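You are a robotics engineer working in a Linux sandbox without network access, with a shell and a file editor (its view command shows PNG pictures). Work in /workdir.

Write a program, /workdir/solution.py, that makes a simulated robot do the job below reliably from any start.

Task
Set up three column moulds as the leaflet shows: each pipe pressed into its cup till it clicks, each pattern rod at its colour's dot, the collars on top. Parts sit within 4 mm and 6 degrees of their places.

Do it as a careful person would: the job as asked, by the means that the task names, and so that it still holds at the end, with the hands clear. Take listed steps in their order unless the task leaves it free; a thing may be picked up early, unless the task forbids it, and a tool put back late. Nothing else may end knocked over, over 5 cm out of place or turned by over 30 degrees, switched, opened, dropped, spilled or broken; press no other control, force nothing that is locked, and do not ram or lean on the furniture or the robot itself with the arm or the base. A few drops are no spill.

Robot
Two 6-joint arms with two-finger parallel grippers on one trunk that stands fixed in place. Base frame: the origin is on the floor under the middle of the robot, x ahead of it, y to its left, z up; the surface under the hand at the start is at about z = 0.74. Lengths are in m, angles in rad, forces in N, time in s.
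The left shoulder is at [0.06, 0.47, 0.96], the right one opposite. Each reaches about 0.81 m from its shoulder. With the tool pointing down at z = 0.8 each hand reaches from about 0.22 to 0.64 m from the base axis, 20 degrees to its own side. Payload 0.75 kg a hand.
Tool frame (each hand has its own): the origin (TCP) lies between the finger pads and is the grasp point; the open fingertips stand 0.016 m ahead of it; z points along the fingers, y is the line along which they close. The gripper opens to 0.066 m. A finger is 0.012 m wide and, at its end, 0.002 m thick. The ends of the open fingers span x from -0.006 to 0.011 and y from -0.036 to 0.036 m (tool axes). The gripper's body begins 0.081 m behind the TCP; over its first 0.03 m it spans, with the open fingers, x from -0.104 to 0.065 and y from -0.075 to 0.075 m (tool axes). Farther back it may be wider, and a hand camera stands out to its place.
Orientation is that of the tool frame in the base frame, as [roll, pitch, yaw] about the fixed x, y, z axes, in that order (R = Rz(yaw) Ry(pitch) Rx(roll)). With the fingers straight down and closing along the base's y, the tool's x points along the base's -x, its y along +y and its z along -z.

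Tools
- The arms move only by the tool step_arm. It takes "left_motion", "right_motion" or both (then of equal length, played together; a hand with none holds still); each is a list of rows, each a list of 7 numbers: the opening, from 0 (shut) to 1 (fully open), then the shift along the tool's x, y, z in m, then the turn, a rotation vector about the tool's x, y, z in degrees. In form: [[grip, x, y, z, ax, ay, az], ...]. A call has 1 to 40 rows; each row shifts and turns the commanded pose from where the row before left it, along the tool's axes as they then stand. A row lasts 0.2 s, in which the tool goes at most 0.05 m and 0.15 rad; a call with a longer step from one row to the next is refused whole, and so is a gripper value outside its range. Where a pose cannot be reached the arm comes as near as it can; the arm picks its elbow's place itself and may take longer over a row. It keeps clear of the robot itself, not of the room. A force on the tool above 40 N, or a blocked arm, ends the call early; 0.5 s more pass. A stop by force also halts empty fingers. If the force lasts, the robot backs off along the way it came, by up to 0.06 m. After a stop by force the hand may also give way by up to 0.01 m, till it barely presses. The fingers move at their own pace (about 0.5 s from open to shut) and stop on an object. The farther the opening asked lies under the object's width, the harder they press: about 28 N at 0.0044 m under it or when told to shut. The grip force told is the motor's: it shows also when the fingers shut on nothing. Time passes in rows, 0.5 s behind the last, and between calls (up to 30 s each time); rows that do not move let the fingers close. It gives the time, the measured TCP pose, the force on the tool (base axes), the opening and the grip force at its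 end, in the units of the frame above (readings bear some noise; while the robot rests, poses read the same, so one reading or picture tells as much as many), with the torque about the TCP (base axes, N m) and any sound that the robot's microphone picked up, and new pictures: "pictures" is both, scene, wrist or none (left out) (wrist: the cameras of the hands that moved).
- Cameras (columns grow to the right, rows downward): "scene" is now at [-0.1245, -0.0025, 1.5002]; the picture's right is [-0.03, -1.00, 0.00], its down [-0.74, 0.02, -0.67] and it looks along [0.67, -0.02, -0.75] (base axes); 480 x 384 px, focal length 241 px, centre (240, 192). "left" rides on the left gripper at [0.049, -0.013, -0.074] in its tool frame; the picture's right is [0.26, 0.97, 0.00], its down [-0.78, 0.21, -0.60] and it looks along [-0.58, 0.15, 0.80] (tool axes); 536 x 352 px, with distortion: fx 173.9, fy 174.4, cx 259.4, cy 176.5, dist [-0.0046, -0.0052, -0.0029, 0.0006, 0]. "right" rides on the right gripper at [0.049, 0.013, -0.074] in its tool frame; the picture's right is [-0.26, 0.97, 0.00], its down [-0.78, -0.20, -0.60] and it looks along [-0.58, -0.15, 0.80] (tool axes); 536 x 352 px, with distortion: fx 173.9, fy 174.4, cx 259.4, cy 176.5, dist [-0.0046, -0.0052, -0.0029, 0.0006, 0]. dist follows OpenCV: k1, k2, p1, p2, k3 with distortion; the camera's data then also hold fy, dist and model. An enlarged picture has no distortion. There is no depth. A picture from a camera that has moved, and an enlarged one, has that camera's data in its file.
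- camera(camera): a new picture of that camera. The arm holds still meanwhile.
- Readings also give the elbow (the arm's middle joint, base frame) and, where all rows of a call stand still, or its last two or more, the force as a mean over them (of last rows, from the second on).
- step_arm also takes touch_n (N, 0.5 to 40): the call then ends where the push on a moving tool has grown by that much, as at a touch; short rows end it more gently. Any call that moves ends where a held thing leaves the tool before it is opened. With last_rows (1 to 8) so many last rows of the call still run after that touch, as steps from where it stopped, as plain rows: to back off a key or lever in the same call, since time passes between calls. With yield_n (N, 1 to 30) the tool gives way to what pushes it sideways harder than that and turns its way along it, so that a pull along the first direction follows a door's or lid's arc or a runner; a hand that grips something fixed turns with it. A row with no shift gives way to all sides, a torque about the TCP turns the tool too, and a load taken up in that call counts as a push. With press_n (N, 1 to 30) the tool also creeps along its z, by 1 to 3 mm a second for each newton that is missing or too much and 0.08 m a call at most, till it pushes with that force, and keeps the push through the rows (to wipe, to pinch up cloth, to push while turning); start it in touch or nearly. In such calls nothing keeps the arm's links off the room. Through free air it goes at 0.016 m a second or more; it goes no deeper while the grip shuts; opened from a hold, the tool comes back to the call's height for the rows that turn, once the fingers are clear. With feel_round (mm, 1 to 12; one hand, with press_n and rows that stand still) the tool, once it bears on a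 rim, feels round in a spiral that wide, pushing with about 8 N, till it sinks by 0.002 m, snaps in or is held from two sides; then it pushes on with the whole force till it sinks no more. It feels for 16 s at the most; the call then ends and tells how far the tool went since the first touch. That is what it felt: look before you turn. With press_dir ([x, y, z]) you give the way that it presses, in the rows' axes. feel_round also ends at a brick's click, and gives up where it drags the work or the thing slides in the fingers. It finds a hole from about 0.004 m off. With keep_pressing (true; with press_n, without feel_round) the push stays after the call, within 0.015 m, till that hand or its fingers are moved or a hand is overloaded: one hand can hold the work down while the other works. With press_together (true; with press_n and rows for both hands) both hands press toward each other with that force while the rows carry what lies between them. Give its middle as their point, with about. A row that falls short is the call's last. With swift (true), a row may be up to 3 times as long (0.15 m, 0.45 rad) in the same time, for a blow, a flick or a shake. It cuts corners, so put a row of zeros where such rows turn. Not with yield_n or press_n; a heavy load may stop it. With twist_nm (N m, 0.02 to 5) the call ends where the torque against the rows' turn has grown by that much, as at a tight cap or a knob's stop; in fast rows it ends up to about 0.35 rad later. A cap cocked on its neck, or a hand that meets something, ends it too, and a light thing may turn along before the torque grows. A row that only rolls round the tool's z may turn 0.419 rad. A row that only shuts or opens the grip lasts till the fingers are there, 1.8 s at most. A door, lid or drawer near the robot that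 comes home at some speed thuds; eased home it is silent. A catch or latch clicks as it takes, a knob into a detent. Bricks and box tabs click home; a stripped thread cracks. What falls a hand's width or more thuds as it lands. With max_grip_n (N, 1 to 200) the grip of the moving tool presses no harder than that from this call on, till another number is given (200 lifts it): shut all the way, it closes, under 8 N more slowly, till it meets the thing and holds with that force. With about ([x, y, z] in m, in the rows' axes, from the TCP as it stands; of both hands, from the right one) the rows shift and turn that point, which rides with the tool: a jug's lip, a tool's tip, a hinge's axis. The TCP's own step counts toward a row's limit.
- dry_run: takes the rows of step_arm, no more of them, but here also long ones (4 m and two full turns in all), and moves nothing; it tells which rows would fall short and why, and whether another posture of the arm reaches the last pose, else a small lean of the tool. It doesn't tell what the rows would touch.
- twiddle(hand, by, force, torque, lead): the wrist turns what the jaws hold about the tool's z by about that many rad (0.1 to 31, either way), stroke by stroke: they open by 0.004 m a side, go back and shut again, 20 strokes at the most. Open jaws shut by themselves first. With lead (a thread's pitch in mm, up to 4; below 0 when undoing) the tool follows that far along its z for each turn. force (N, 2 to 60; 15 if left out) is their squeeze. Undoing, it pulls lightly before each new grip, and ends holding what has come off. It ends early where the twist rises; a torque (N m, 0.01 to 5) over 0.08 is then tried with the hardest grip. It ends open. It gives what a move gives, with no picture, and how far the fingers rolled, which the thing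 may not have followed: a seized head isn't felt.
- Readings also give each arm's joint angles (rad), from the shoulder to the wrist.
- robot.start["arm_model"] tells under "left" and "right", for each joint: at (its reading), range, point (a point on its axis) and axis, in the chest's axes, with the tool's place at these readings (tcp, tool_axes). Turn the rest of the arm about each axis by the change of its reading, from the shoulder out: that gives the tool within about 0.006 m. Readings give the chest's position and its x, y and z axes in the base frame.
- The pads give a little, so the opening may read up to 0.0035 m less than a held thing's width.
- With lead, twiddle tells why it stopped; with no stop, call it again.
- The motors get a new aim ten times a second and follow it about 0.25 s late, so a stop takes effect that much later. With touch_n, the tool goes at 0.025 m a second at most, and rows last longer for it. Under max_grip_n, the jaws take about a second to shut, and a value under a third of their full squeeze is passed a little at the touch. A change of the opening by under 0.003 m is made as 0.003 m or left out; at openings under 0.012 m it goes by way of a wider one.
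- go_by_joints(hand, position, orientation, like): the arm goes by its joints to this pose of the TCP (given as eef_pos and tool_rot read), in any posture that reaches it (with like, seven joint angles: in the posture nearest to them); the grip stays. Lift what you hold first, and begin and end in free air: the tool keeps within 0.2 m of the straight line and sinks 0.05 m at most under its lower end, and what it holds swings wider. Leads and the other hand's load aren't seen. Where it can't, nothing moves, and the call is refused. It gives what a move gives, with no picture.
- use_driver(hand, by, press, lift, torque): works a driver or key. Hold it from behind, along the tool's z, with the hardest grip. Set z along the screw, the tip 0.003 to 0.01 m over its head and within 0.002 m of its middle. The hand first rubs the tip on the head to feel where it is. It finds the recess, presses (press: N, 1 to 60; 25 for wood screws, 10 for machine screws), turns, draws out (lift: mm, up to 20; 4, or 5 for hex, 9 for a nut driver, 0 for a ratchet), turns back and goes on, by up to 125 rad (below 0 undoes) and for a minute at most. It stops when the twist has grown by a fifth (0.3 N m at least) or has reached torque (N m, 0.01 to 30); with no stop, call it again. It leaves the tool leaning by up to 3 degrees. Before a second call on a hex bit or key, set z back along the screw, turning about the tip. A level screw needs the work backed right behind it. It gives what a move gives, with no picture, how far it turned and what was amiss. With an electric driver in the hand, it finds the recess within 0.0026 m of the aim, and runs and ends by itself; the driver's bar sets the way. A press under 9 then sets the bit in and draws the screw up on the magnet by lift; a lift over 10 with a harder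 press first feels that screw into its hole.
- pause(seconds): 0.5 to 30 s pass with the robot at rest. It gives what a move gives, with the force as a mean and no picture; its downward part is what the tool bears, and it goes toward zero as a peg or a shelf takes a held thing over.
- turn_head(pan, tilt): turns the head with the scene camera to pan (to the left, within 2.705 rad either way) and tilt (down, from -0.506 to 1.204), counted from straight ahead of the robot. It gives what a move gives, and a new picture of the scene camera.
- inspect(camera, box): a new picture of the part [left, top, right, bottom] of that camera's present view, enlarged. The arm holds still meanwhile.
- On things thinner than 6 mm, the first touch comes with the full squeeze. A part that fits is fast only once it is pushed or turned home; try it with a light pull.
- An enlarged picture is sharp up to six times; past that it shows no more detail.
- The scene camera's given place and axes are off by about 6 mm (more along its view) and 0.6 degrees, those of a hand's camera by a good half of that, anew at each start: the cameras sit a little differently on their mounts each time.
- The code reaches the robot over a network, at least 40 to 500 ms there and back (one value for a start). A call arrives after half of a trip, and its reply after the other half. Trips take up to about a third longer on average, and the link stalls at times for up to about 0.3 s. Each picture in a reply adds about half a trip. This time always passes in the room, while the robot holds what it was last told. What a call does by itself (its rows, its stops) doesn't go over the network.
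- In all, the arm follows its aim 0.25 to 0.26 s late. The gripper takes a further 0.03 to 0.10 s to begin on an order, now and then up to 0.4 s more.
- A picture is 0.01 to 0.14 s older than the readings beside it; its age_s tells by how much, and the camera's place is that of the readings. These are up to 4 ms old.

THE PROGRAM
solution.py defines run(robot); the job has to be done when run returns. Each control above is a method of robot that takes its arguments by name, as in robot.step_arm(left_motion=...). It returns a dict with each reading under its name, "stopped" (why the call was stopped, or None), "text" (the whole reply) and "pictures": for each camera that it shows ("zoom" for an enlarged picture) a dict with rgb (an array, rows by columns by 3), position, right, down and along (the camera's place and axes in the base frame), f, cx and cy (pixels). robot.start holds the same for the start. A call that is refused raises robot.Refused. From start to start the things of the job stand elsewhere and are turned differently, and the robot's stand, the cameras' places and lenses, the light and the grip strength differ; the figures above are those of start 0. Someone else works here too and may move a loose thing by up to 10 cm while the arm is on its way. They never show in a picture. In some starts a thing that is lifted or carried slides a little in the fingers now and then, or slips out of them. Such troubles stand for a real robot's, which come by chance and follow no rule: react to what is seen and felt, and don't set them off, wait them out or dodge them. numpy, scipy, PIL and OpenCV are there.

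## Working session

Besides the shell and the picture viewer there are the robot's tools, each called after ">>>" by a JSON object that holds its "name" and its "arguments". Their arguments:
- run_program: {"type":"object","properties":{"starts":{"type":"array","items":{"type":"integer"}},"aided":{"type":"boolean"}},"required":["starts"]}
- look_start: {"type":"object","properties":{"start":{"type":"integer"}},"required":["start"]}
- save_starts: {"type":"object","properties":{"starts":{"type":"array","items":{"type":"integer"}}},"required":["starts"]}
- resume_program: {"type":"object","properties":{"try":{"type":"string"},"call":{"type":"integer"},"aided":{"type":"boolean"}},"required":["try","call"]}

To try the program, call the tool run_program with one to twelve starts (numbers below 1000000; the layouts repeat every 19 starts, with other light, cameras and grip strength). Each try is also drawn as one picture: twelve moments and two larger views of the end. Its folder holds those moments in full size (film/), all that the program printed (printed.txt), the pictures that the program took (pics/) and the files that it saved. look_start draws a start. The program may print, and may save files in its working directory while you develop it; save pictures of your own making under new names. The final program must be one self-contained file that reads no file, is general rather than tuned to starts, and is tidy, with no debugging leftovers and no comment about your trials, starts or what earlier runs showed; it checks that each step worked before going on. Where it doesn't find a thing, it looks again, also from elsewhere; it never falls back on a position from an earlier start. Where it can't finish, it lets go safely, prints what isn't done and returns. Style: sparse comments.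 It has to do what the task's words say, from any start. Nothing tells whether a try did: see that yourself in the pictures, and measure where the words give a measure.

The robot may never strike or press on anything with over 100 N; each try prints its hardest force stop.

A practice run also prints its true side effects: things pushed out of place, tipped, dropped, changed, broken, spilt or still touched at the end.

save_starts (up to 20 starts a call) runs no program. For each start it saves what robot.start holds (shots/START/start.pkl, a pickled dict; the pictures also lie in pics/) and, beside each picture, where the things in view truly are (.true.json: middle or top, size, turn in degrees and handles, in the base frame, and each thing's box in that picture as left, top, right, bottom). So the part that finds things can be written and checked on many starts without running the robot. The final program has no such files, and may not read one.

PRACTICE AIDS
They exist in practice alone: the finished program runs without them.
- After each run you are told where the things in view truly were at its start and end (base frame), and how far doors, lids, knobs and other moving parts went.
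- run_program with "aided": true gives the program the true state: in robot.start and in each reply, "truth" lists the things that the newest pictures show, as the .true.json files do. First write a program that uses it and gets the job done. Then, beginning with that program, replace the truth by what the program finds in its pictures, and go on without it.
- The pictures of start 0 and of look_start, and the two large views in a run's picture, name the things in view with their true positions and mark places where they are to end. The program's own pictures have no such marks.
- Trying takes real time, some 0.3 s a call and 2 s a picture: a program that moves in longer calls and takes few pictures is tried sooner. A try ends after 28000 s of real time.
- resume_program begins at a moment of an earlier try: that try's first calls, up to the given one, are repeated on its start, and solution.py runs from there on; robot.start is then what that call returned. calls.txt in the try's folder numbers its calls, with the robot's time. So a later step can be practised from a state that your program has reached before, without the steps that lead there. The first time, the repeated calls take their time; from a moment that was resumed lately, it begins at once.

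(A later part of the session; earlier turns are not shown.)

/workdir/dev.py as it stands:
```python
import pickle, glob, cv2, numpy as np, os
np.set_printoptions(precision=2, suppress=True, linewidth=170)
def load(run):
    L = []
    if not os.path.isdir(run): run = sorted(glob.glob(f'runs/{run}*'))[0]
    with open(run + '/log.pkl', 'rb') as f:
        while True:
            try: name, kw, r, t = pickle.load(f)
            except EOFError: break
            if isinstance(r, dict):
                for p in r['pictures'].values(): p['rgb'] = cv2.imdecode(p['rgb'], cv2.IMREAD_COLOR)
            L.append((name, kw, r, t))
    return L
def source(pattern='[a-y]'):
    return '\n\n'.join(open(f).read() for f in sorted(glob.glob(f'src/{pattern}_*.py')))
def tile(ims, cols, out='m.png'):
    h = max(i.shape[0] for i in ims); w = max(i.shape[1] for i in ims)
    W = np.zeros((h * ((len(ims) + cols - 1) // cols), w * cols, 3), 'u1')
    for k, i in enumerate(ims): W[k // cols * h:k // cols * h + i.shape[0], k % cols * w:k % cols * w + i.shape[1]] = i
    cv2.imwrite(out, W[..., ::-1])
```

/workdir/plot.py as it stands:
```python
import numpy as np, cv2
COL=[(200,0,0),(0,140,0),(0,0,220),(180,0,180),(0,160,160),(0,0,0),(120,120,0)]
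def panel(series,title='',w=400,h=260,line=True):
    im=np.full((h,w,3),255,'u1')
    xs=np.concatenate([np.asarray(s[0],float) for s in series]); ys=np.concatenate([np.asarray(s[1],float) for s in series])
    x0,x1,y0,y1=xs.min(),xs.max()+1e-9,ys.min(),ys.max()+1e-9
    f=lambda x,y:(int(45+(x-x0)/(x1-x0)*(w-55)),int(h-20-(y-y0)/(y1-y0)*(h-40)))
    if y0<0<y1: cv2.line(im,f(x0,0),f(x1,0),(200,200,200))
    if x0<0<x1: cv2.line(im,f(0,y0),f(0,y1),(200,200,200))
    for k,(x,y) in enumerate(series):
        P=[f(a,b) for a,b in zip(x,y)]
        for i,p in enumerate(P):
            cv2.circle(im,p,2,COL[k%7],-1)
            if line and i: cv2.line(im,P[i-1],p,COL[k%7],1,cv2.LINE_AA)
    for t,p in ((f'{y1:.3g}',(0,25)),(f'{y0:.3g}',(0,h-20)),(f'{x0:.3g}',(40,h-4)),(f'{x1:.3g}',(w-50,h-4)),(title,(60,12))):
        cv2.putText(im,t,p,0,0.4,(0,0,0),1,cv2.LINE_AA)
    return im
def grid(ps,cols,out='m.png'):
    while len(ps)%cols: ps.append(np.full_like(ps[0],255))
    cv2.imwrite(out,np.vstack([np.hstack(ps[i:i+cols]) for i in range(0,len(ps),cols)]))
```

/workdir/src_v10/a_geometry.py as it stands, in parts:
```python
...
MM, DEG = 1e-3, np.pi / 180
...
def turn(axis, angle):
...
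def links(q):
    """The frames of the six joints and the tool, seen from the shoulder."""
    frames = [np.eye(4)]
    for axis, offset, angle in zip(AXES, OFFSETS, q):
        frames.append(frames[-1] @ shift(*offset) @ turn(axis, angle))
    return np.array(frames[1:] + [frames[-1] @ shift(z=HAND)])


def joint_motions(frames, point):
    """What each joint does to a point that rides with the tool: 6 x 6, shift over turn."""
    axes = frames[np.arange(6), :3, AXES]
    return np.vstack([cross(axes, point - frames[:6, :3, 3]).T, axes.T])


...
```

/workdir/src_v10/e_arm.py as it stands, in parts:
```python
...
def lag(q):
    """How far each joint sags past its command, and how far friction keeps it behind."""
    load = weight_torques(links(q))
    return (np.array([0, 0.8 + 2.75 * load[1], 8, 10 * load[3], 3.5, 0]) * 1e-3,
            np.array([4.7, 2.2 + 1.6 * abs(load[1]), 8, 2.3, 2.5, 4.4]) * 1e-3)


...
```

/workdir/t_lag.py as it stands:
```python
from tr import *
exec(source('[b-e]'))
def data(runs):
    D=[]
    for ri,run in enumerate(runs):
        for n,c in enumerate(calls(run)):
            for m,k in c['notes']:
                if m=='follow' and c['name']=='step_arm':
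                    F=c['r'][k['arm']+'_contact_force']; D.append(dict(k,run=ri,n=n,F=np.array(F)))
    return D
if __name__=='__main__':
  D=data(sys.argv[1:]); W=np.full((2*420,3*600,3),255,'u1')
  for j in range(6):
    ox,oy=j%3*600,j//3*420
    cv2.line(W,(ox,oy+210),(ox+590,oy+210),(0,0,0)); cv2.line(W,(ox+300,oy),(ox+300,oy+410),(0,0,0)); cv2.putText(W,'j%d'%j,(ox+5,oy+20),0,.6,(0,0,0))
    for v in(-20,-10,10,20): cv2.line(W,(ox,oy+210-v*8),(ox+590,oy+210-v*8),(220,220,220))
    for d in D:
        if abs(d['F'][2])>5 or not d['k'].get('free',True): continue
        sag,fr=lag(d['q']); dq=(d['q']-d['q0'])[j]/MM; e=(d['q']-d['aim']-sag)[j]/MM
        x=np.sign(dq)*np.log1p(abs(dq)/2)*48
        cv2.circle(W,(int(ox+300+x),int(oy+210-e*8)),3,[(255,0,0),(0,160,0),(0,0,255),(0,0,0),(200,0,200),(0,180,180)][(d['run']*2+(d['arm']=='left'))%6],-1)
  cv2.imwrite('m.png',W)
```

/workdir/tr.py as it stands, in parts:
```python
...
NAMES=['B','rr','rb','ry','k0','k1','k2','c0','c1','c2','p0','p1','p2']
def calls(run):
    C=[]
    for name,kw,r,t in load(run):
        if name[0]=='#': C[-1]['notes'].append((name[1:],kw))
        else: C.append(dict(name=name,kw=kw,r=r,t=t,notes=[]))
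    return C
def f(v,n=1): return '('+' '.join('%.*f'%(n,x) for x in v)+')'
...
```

View /workdir/m.png

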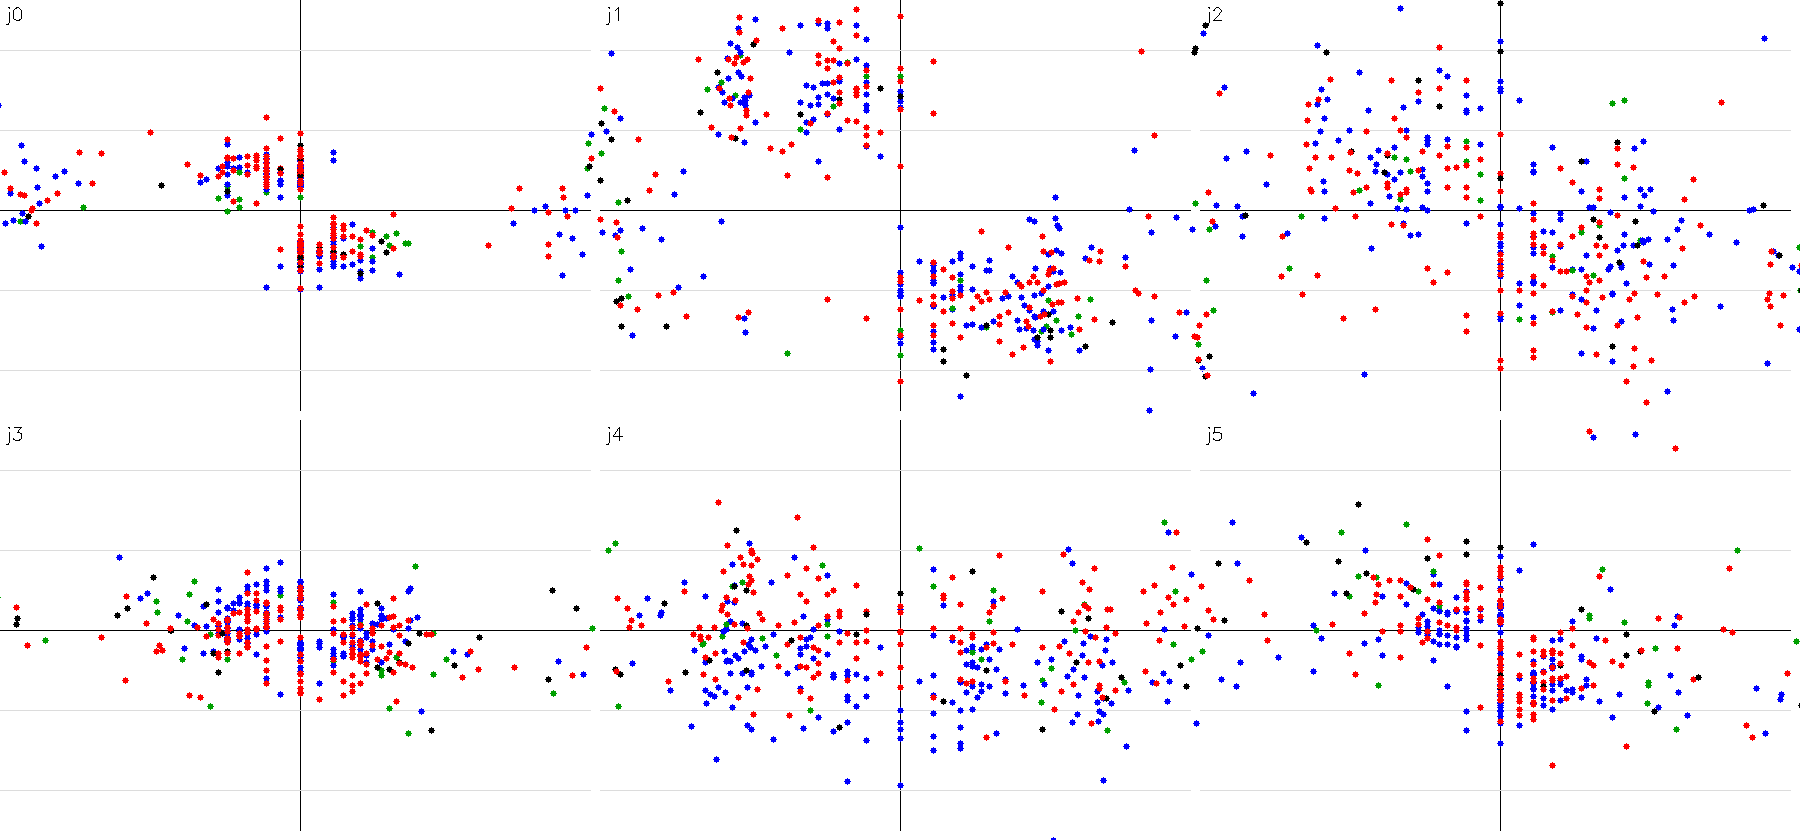

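```bash
cd /workdir && export OMP_NUM_THREADS=1 && python3 - <<'E'
from t_lag import *
import plot
D=data(['010_start6','010_start3'])
P=[]
for a,b in zip(D,D[1:]):
    if a['arm']==b['arm'] and b['stack'][-1]=='nudge' and b['F'][2]<5 and a['F'][2]<5: P.append((b['aim']-a['aim'],b['q']-a['q'],a['sense'],b['sense']))
A,Q,S0,S1=[np.array(x) for x in zip(*P)]
ps=[]
for j in range(6):
    same=S0[:,j]==S1[:,j]
    ps.append(plot.panel([(A[same,j]*S1[same,j]/MM,Q[same,j]*S1[same,j]/MM)]+([(A[~same,j]*S1[~same,j]/MM,Q[~same,j]*S1[~same,j]/MM)] if (~same).any() else []),'j%d dq vs daim (x sense)'%j,480,330,False))
plot.grid(ps,3)
# residual correlation structure
R=np.array([(d['q']-d['aim']-lag(d['q'])[0]+lag(d['q'])[1]*d['sense'])/MM for d in D if d['F'][2]<4 and d['stack'][-1] in('glide','nudge')])
print(R.std(0)); print(np.corrcoef(R.T)); print('lag1',[np.corrcoef(R[1:,j],R[:-1,j])[0,1].round(2) for j in range(6)])
E
```

```text
[1.67 4.47 7.09 3.07 5.69 3.79]
[[ 1.   -0.03  0.04 -0.25  0.08  0.3 ]
 [-0.03  1.   -0.65  0.07  0.39 -0.12]
 [ 0.04 -0.65  1.    0.04 -0.73  0.08]
 [-0.25  0.07  0.04  1.   -0.15 -0.53]
 [ 0.08  0.39 -0.73 -0.15  1.    0.11]
 [ 0.3  -0.12  0.08 -0.53  0.11  1.  ]]
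lag1 [np.float64(0.38), np.float64(0.47), np.float64(0.37), np.float64(0.18), np.float64(0.37), np.float64(0.37)]
```

View /workdir/m.png

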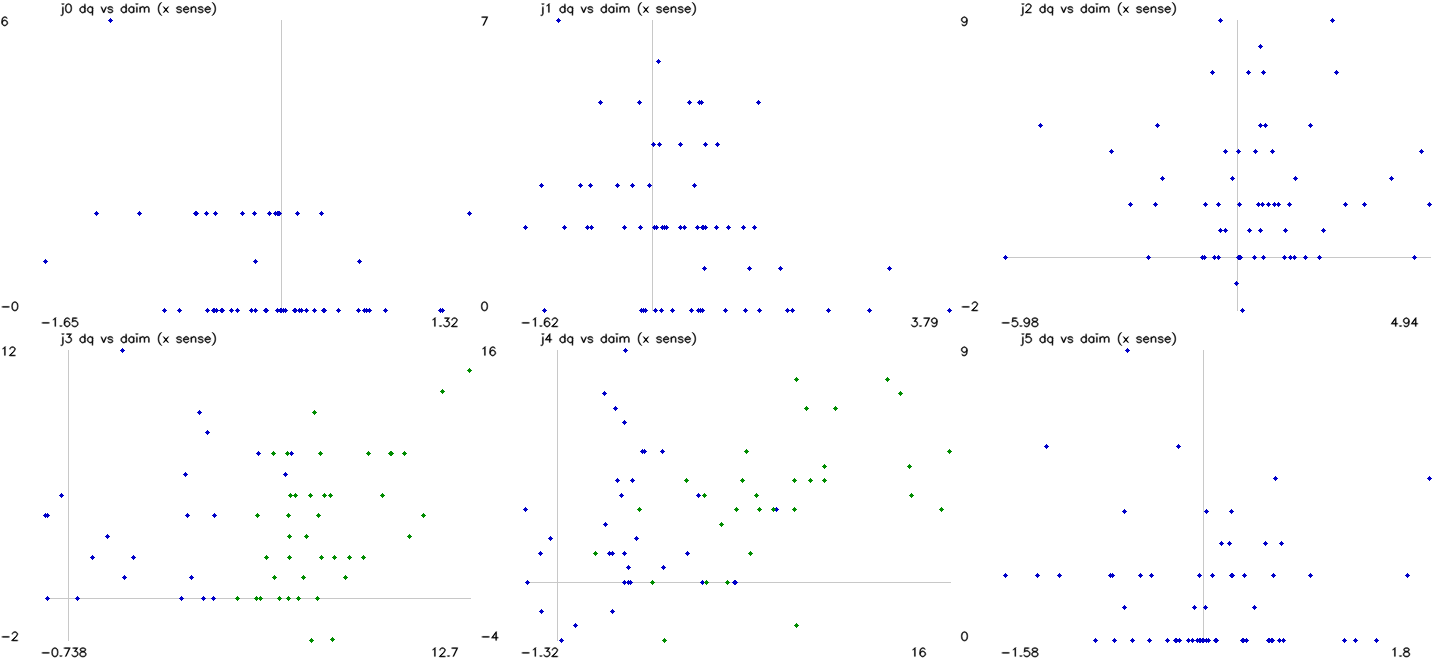

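```bash
cd /workdir && export OMP_NUM_THREADS=1 && python3 - <<'E'
from t_lag import *
D=[d for d in data(['010_start6','010_start3']) if d['F'][2]<4 and d['stack'][-1]=='glide' and (np.abs(d['q']-d['q0'])[[1,2,4]]>6e-3).all()]
X=[];Xt=[]
for d in D:
    r=d['q']-d['aim']-lag(d['q'])[0]+lag(d['q'])[1]*d['sense']; fr=links(d['q']); J=joint_motions(fr,fr[6,:3,3]); x=J@r
    Rz=turn(2,d['q'][0])[:3,:3]; X.append(np.r_[x[:3]@Rz,x[3:]@Rz]/MM)
X=np.array(X); print(len(X),'cart resid (radial,tang,z | rot) mean',X.mean(0),'sd',X.std(0)); print(np.corrcoef(X.T))
# zero-row calls
for run in('010_start6',):
    C=calls(run); last=None; out=[]
    for n,c in enumerate(C):
        if c['name']!='step_arm': continue
        h='left' if 'left_motion' in c['kw'] else 'right'; o='left' if h=='right' else 'right'
        if last and not np.abs(np.array(c['kw'][h+'_motion'])[:,1:]).max()>1e-9 and c['kw'][h+'_motion'][0][0]==0: out.append(f(np.delete(np.array(c['r'][h+'_joint angles'])-last[h+'_joint angles'],2)/MM,0))
        last=c['r']
    print(out)
E
```

```text
167 cart resid (radial,tang,z | rot) mean [ 0.33 -0.13 -1.24 -0.21  0.05  1.77] sd [1.07 0.84 1.61 2.55 4.   3.05]
[[ 1.   -0.14  0.2  -0.   -0.48  0.16]
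 [-0.14  1.   -0.04  0.25  0.1   0.32]
 [ 0.2  -0.04  1.   -0.16 -0.51 -0.05]
 [-0.    0.25 -0.16  1.   -0.    0.08]
 [-0.48  0.1  -0.51 -0.    1.   -0.15]
 [ 0.16  0.32 -0.05  0.08 -0.15  1.  ]]
['(0 2 -4 7 -3 -11)', '(2 2 -3 2 1 -2)', '(-1 0 -7 4 7 -7)', '(0 0 5 -12 -7 15)', '(0 0 -2 0 -5 0)', '(-2 0 5 0 -6 3)', '(0 2 0 11 -2 -5)', '(0 0 0 0 0 0)', '(0 0 5 0 -7 0)', '(0 -2 2 0 0 2)', '(0 3 0 0 2 0)', '(-1 -2 0 0 3 0)', '(0 0 2 0 -4 3)', '(0 0 0 2 0 2)']
```

```bash
cd /workdir && export OMP_NUM_THREADS=1 && cat > t_ent.py <<'E'
from tr import *
TK={'c':'end cup','p':'mould pipe','k':'pouring collar','rr':'red pattern rod','rb':'blue pattern rod','ry':'yellow pattern rod'}
for run in sys.argv[1:]:
    C=calls(run); line=''; cur=None
    for n,c in enumerate(C[:-2]):
        F=[k for m,k in c['notes'] if m=='follow']
        if not F or 'fit' not in F[0]['stack'] or 'force' in F[0]['k'] or 'release' in F[0]['stack']: continue
        T=[k for m,k in C[n+1]['notes']+C[n+2]['notes'] if m=='track']; H=[k for k in T if k['held'] is not None]
        if not H: continue
        i=H[-1]['i']; rel=inv(T[-1]['board'])@T[-1]['all'][i]; p=rel[:3,3]/MM; p[0]-=8; p[1]=(p[1]+44)%88-44
        if i!=cur: print(line); line='%d %s:'%(n,NAMES[i]); cur=i
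        line+=' %s%.1f@%.0f'%({'bring':'B','line_up':'n' if F[0]['stack'][-1]=='nudge' else 'g','fit':'D'}[F[0]['stack'][-2]],norm(p[:2]),p[2])+('' if all(k['r'] for k in H) else '?' if H[0]['r'] else '!')
    print(line)
E
python3 t_ent.py 010_start6 010_start3; python3 tr.py 010_start3 549 561
```

```text
29 c0: B0.6@38 g1.3@23 n1.9@20 g2.7@26 g2.1@21 n0.6@21 D0.7@11
68 c1: B0.5@38 g1.3@22 n0.7@21 n0.7@20 g0.8@26 g1.5@22 n2.5@19 g5.0@28 g2.3@20 D0.4@11
117 c2: B2.1@40 g0.8@22 n0.8@22 n1.6@20 g1.1@25 g0.8@22 D0.8@11
157 p0: B2.2@53? g1.0@37? n1.6@34 g6.1@43 g2.7@35? g2.7@37 n2.9@37 n1.4@38 D2.7@26! D1.7@18!
253 p1: B3.1@54 g1.9@38 n2.1@37 n0.6@36 g1.2@40 n0.8@41 g1.7@39 n1.4@39 D1.8@24 D1.8@16
359 p2: B3.7@52 g0.9@38 n0.6@37 n0.4@36 g0.4@41 g2.0@40 n0.4@39 D0.9@24 D0.6@16
422 rr: B2.5@142 g1.1@115 g1.7@121 n1.3@122 g2.2@118 n2.2@117 g1.3@121 n1.1@122 g0.6@119
482 rb: B3.9@130 g2.5@119 n1.0@118
526 ry: B4.1@142 g2.0@114 g2.9@120 n2.1@122 g2.6@120
580 k2: B2.0@175 g2.2@157 g2.2@160 g1.5@118 n1.0@117 g0.4@120 n1.5@121 n0.6@121 n0.9@122 g3.2@117 g0.9@120 D1.2@107
630 k1: B2.1@169? g4.1@158 n2.1@157 g2.9@160? g3.3@120 n0.5@117 g3.5@121 n1.6@122 g2.2@119 n1.5@118 D2.0@106
677 k0: B2.3@175 g4.1@158 n2.7@155 g4.4@162 g4.6@161 n3.5@160 g4.4@118 n1.6@117 g3.7@120 n1.8@120 D2.2@108

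27 c2: B5.7@33 g3.5@25 g1.3@24 n1.9@23 n1.2@23 n0.6@24 D0.9@11?
64 c0: B2.3@39 g1.0@21 n0.9@20 g1.5@23 n1.5@24 n1.3@25 g1.6@20 g1.3@20 g1.3@23 D3.0@16 g2.1@24 n2.3@27 g2.4@21 n0.0@20 g0.6@22 D1.0@11
126 c1: B2.2@40 g1.2@21 n0.7@21 n0.9@21 n0.8@20 g3.6@25 g1.2@23 n1.0@24 D1.0@12
168 p1: B2.8@51 g1.0@36 g1.1@40 n0.7@41 g1.9@38 n0.5@35 g2.6@41 g1.8@35 g2.5@43 D1.0@22? D2.0@17?
239 p0: B3.3@54 g1.4@37 D0.8@24! D1.3@17!
310 p2: B2.0@56 g0.5@38 n0.5@37 n0.8@36 g1.2@39 n4.4@43 g4.1@37 g3.5@37 n2.8@37 D2.8@26 D1.5@16
381 rr: B6.5@148 g1.9@123 g1.4@123 g1.7@123 g5.1@119 g4.9@119 g1.9@118 n3.7@117
441 rb: B0.2@137 g1.8@117 g1.3@121 n1.8@125 g1.4@117 g2.0@119 n1.3@119 D1.1@105
497 ry: B5.4@145 g1.6@113 g0.5@118 n2.5@120 n1.5@122 g1.3@117 g1.6@121 n3.2@122 g1.9@115
567 k2: B4.8@172? g3.9@159? g4.0@156? g1.6@160? g0.8@124 g1.2@120 n1.8@121 n0.9@120 D1.4@106
608 k1: B2.6@178 g2.5@161 n2.5@161 n3.0@160 g3.0@117 g1.8@119 D0.7@107
645 k0: B3.9@175 g4.2@159 g1.4@119 n1.2@119 n1.3@118 n0.4@116 g2.3@122 g1.8@122 g1.2@119 D1.4@108
549 r rows17 op65.7 F(1 1 1) pick>travel move(114.5 -191.4 -125.2) miss(1.2 -2.6 -1.1)
550    c k2X | k2X q0.00 s1.00 !0.0 (120.8 -275.5 -1.6) tilt(0.2 -0.2)
556    i B+ | rr+ q1.00 s0.21 !0.0 (0.9 0.0 13.5) tilt(0.0 0.2)
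557 r rows4 op65.7 F(-4 -1 1) pick>travel move(6.1 95.6 1.5) miss(-1.8 4.4 -3.9)
558    c  | k2+ q1.00 s1.00 !0.7 (128.1 -182.8 -1.2) tilt(0.1 -0.0)
559 r rows4 op65.7 F(-2 -1 1) pick>glide move(2.2 -3.9 -24.7) miss(0.2 -2.1 -0.2)
560    c  | k2+ q0.91 s1.00 !1.5 (128.2 -182.8 -1.2) tilt(0.1 -0.0)
561    c  | k2+ q0.99 s1.00 !0.5 (128.3 -182.8 -1.2) tilt(0.1 -0.0)
```

```bash
cd /workdir; ls; wc -l src/*.py
```

```text
ba.py
ba0.pkl
build.py
builds
cache
cal.py
dev.py
ed.py
fing.py
fing2.py
lay.py
lay2.py
m.png
m0.png
m12.png
m16.png
m2.png
m5.png
m6.png
mont.py
o1.txt
o2.txt
old
pics
plot.py
runs
shots
solution.py
src
src_v10
start0
t.py
t1.txt
t_ent.py
t_lag.py
t_miss.py
t_none.py
t_plan.py
t_rim.py
t_survey.py
tr.py
viz.py
  152 src/a_geometry.py
  143 src/b_shapes.py
   62 src/c_belief.py
  181 src/d_vision.py
  136 src/e_arm.py
  153 src/f_world.py
  176 src/g_plan.py
  261 src/h_job.py
   46 src/z_dev.py
 1310 total
```

```bash
cd /workdir; cat src/h_job.py
```

```text
# ---------------------------------------------------------------- the job

def station(arm, x, y, z):
    """A tool pose that points down, headed away from the shoulder."""
    return shift(x, y, z) @ turn(2, np.arctan2(y - arm.shoulder[1, 3], x - arm.shoulder[0, 3])) @ turn(1, np.pi)


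def upright(tool, local, foot):
    """The tool pose near `tool` in which a held part stands upright on the point `foot`."""
    axis = (tool @ local)[:3, 2]
    tool = twist(np.r_[0, 0, 0, unit(cross(axis, UP)) * lean(axis)]) @ tool
    return shift(*foot - (tool @ local)[:3, 3]) @ tool


def lean(axis):
    return np.arccos(np.clip(axis[2], -1, 1))


def over(arm, thing, tool, margin):
    """The tool pose from which the open fingers slide round a thing to `tool`."""
    up = unit(UP - tool[:3, 1] * tool[2, 1])
    tips = carry(tool, np.array([(-0.002, 0, 0.016), (0.008, 0, 0.016)]))
    return shift(*up * ((cloud([thing]) @ up).max() - (tips @ up).min() + margin)) @ tool


def slips(local):
    """Covariances of a part that slides and swings between the pads, from hardly to far."""
    pinch = inv(local) @ shift(*PINCH)
    return [spread(np.array([1, 0.1, 1]) * slide, np.array([0.1, 1, 0.1]) * swing, pinch)
            for slide, swing in ((0.1, 0.25), (1.5, 3), (5, 12))]


class Job(World):
    def start(self):
        for arm in self.arms:
            arm.take_over()
            self.park(arm)
        picture = self.robot.turn_head(pan=-0.1, tilt=0.86)["pictures"]["scene"]
        self.head.local, self.scene = camera_pose(picture), View(picture, self.eye)
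        self.survey()
        for arm in self.arms:
            self.look_out(arm, 0.33, self.board.middle[1] + 0.15 * arm.side)

    # ---- looking

    def enlarged(self, left, top, zoom):
        size = self.scene.size / zoom
        corner = np.clip([left, top], 0, self.scene.size - size)
        return self.robot.inspect(camera="scene", box=np.r_[corner, corner + size].astype(int).tolist())["pictures"]["zoom"]

    def overview(self):
        uv = self.scene.project(np.array(list(product(*WORKSPACE, (TABLE, TABLE + 0.14)))))
        low, high, tile = np.maximum(uv.min(0), 0), np.minimum(uv.max(0), self.scene.size), self.scene.size / 3
        starts = [np.linspace(a, b - size, int(np.ceil((b - a) / (size - 3)))) for a, b, size in zip(low, high, tile)]
        return View(stitch([self.enlarged(left, top, 3) for left, top in product(*starts)]), self.eye)

    def close_up(self, point):
        return View(self.enlarged(*self.scene.project(point[None])[0] - self.scene.size / 12, 6), self.eye)

    def hand_view(self, arm):
        return View(self.robot.camera(camera=arm.name)["pictures"][arm.name], arm.camera)

    def held(self):
        return [arm.held for arm in self.arms if arm.held]

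    def survey(self, doubted=()):
        view = self.overview()
        for thing in self.things(self.held()):
            seen = self.track(view, thing)
            if thing is not self.board and (seen is False or thing in doubted and not seen):
                thing.known, thing.slot = False, None
        self.search(view)
        if self.board.known and not len(self.clutter):
            self.map_clutter(view)

    def look(self, arm, first=()):
        """Corrects all estimates by the hand's camera. Returns what was seen of each thing."""
        view = self.hand_view(arm)
        if not arm.held:
            self.check_mount(view, arm)
        seen = {arm.held: self.follow_shift(view, arm.held, slips(arm.held.local))} if arm.held else {}
        for thing in [self.board, *first] + self.things([self.board, *first, arm.held]):
            seen[thing] = self.track(view, thing)
        return seen

    def look_out(self, arm, x, y):
        y = arm.side * max(arm.side * y, 0.02)
        self.travel(arm, station(arm, x, y, 1.0))
        self.look(arm)

    def watch(self, arm):
        """Measures a held part against what is round it, from the hand and from the head."""
        self.look(arm)
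        view = self.close_up(arm.held.pose[:3, 3])
        for thing in self.things([arm.held]) + [arm.held]:
            self.track(view, thing)

    # ---- moving

    def park(self, arm):
        goal = station(arm, 0.27, 0.6 * arm.side, 1.05)
        if norm(goal[:3, 3] - arm.pose[:3, 3]) > 0.06:
            arm.follow(plan_path(self, arm, goal))

    def travel(self, arm, goal):
        self.park(self.arms[arm is self.arms[0]])
        arm.follow(plan_path(self, arm, goal))

    def pick(self, arm, thing, tool):
        part = PARTS[thing.shape.name]
        sunk = max(0, 2.5 * MM - headroom(finger_solids(tool, part.gape)[:2]))
        hold = inv(thing.pose) @ tool @ shift(z=-sunk / max(-tool[2, 2], 0.5))
        arm.grip = part.gape / FULL_OPENING
        self.travel(arm, over(arm, thing, thing.pose @ hold, 0.035))
        for margin in (0.007, None):
            for attempt in range(4):
                seen = self.look(arm, [thing])
                if not seen[thing]:
                    self.survey([thing])
                    raise Setback(f"a {thing.shape.name} is not where it was")
                if attempt == 0 and margin:
                    goal = over(arm, thing, thing.pose @ hold, margin)
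                elif attempt == 0:
                    goal = thing.pose @ hold
                else:
                    goal = over(arm, thing, thing.pose @ hold, margin) if margin else thing.pose @ hold
                    miss = untwist(inv(arm.pose @ shift(*PINCH)) @ goal @ shift(*PINCH))
                    if (np.abs(miss) < np.r_[2 * MM, 1.3 * MM, 2 * MM, [2 * DEG] * 3]).all():
                        break
                arm.glide(goal)
        arm.set_grip(0)
        if not -5 * MM < arm.opening - part.width < 2.5 * MM:
            raise Setback(f"the fingers missed a {thing.shape.name}")
        local = inv(arm.pose) @ thing.pose
        if thing.shape is PIPE and local[2, 2] > 0:
            local = local @ END_OVER_END
        pinch = shift(*PINCH)
        local = pinch @ twist(np.r_[0, 0, 0, cross(local[:3, 2], unit(local[:3, 2] * [1, 0, 1]))]) @ inv(pinch) @ local
        local[1, 3] = 0
        thing.put(arm, local, spread((1.5, 0.5, 1.5), (0.6, 2.5, 0.6), inv(local) @ pinch))
        arm.held, thing.slot, thing.moves = thing, None, thing.moves + 1
        arm.glide(shift(z=0.03) @ arm.pose)
        self.look(arm)

    def line_up(self, arm, foot, tolerance):
        """Brings the held part upright to the point foot(), till the pictures agree."""
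        thing = arm.held
        for attempt in range(8):
            miss = foot() - thing.pose[:3, 3]
            settled_in = abs(miss[2]) < 2 * MM and lean(thing.pose[:3, 2]) < 1.5 * DEG and norm(miss[:2]) < 3 * MM
            if settled_in and norm(miss[:2]) < tolerance * (1 + attempt / 6):
                return
            if settled_in:
                arm.nudge(thing.pose[:3, 3], miss)
            else:
                arm.glide(upright(arm.pose, thing.local, foot()))
            self.watch(arm)

    def bring(self, arm, site, foot):
        tool = site.stance(arm, inv(arm.held.local))[1]
        if tool is None:
            raise Setback(f"a {arm.held.shape.name} is badly held")
        self.travel(arm, upright(tool, arm.held.local, foot + 0.022 * UP))
        self.watch(arm)

    def release(self, arm, parent, local, cov):
        thing = arm.held
        arm.set_grip(PARTS[thing.shape.name].gape)
        arm.held = None
        thing.put(parent, local, cov)
        self.look(arm, [thing])
        arm.glide(over(arm, thing, arm.pose, 0.03))

    def set_down(self, arm, site):
        thing, spot = arm.held, site.poses[0][:3, 3]
        self.bring(arm, site, spot + 0.01 * UP)
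        self.line_up(arm, lambda: spot + 0.005 * UP, 4 * MM)
        arm.glide(shift(z=TABLE - thing.pose[2, 3] - 2 * MM) @ arm.pose, free=False)
        self.look(arm)
        pose = settled(thing.shape, thing.pose)
        self.release(arm, None, pose, lying_spread(thing.shape, pose, 1.5, 1))

    def seated(self, slot, name):
        return next((thing for thing in self.things() if thing.slot == slot and thing.shape.name == name), None)

    def axis_point(self, slot, height, names=("pipe", "cup")):
        """The point at a height on the axis of what already stands in a slot."""
        point = carry(self.board.pose, np.r_[SLOTS[slot], height])
        socket = next(filter(None, [self.seated(slot, name) for name in names]), None)
        if socket:
            point[:2] = carry(socket.pose, (height - PARTS[socket.shape.name].seat) * UP)[:2]
        return point

    def fit(self, arm, site, slot):
        thing, part = arm.held, PARTS[arm.held.shape.name]

        def height():
            return carry(inv(self.board.pose), thing.pose[:3, 3])[2]

        self.bring(arm, site, self.axis_point(slot, part.clear))
        if part.clear > part.mouth:
            self.line_up(arm, lambda: self.axis_point(slot, part.clear + 4 * MM, ["rod"]), 1 * MM)
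        for _ in range(4):
            self.line_up(arm, lambda: self.axis_point(slot, part.mouth + 4 * MM), 0.5 * MM)
            arm.glide(shift(z=max(part.seat - 2 * MM, part.mouth - 9 * MM) - height()) @ arm.pose, 0.004, free=False)
            self.watch(arm)
            if height() < part.mouth - 3 * MM:
                break
        else:
            raise Setback(f"a {thing.shape.name} did not go in")
        for _ in range(6):
            if height() < part.seat + 1 * MM:
                break
            level = max(part.seat - 2 * MM, height() - 0.035)
            arm.glide(upright(arm.pose, thing.local, self.axis_point(slot, level)), 0.008, free=False)
            self.watch(arm)
            if thing.shape is PIPE:
                break
        if thing.shape is PIPE:
            for force in (4, 8, 12, 16, 20, 25, 30):
                words = arm.follow([arm.q], free=False, force=-force * UP)
                self.watch(arm)
                if "click" in words:
                    break
            arm.follow([arm.q], free=False, force=-2 * UP)
        local = shift(*carry(inv(self.board.pose), thing.pose[:3, 3])[:2], min(height(), part.seat + 3 * MM))
        self.release(arm, self.board, local, spread((1, 1, 3), 1))
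        thing.slot = slot
        self.look(arm, [thing])

    def next_move(self):
        def distance(slot):
            return min(norm(self.axis_point(slot, 0, ()) - arm.shoulder[:3, 3]) for arm in self.arms)

        for name, slot in product(PARTS, sorted(range(3), key=distance, reverse=True)):
            if not self.seated(slot, name):
                things = [thing for thing in self.things() if thing.shape.name == name and thing.slot is None
                          and (name != "rod" or thing.shape.tint == self.dots[slot])]
                return slot, things

    def work(self):
        self.start()
        for _ in range(24):
            step = self.next_move()
            if not step:
                break
            slot, things = step
            thing, arm, hold, source, target, final = plan_move(self, things, slot)
            try:
                self.pick(arm, thing, source.stance(arm, hold)[1])
                self.fit(arm, target, slot) if final else self.set_down(arm, target)
            except Setback as why:
                print("setback:", why)
                if arm.held:
                    return
        for arm in self.arms:
            self.park(arm)


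def run(robot):
    Job(robot).work()
```

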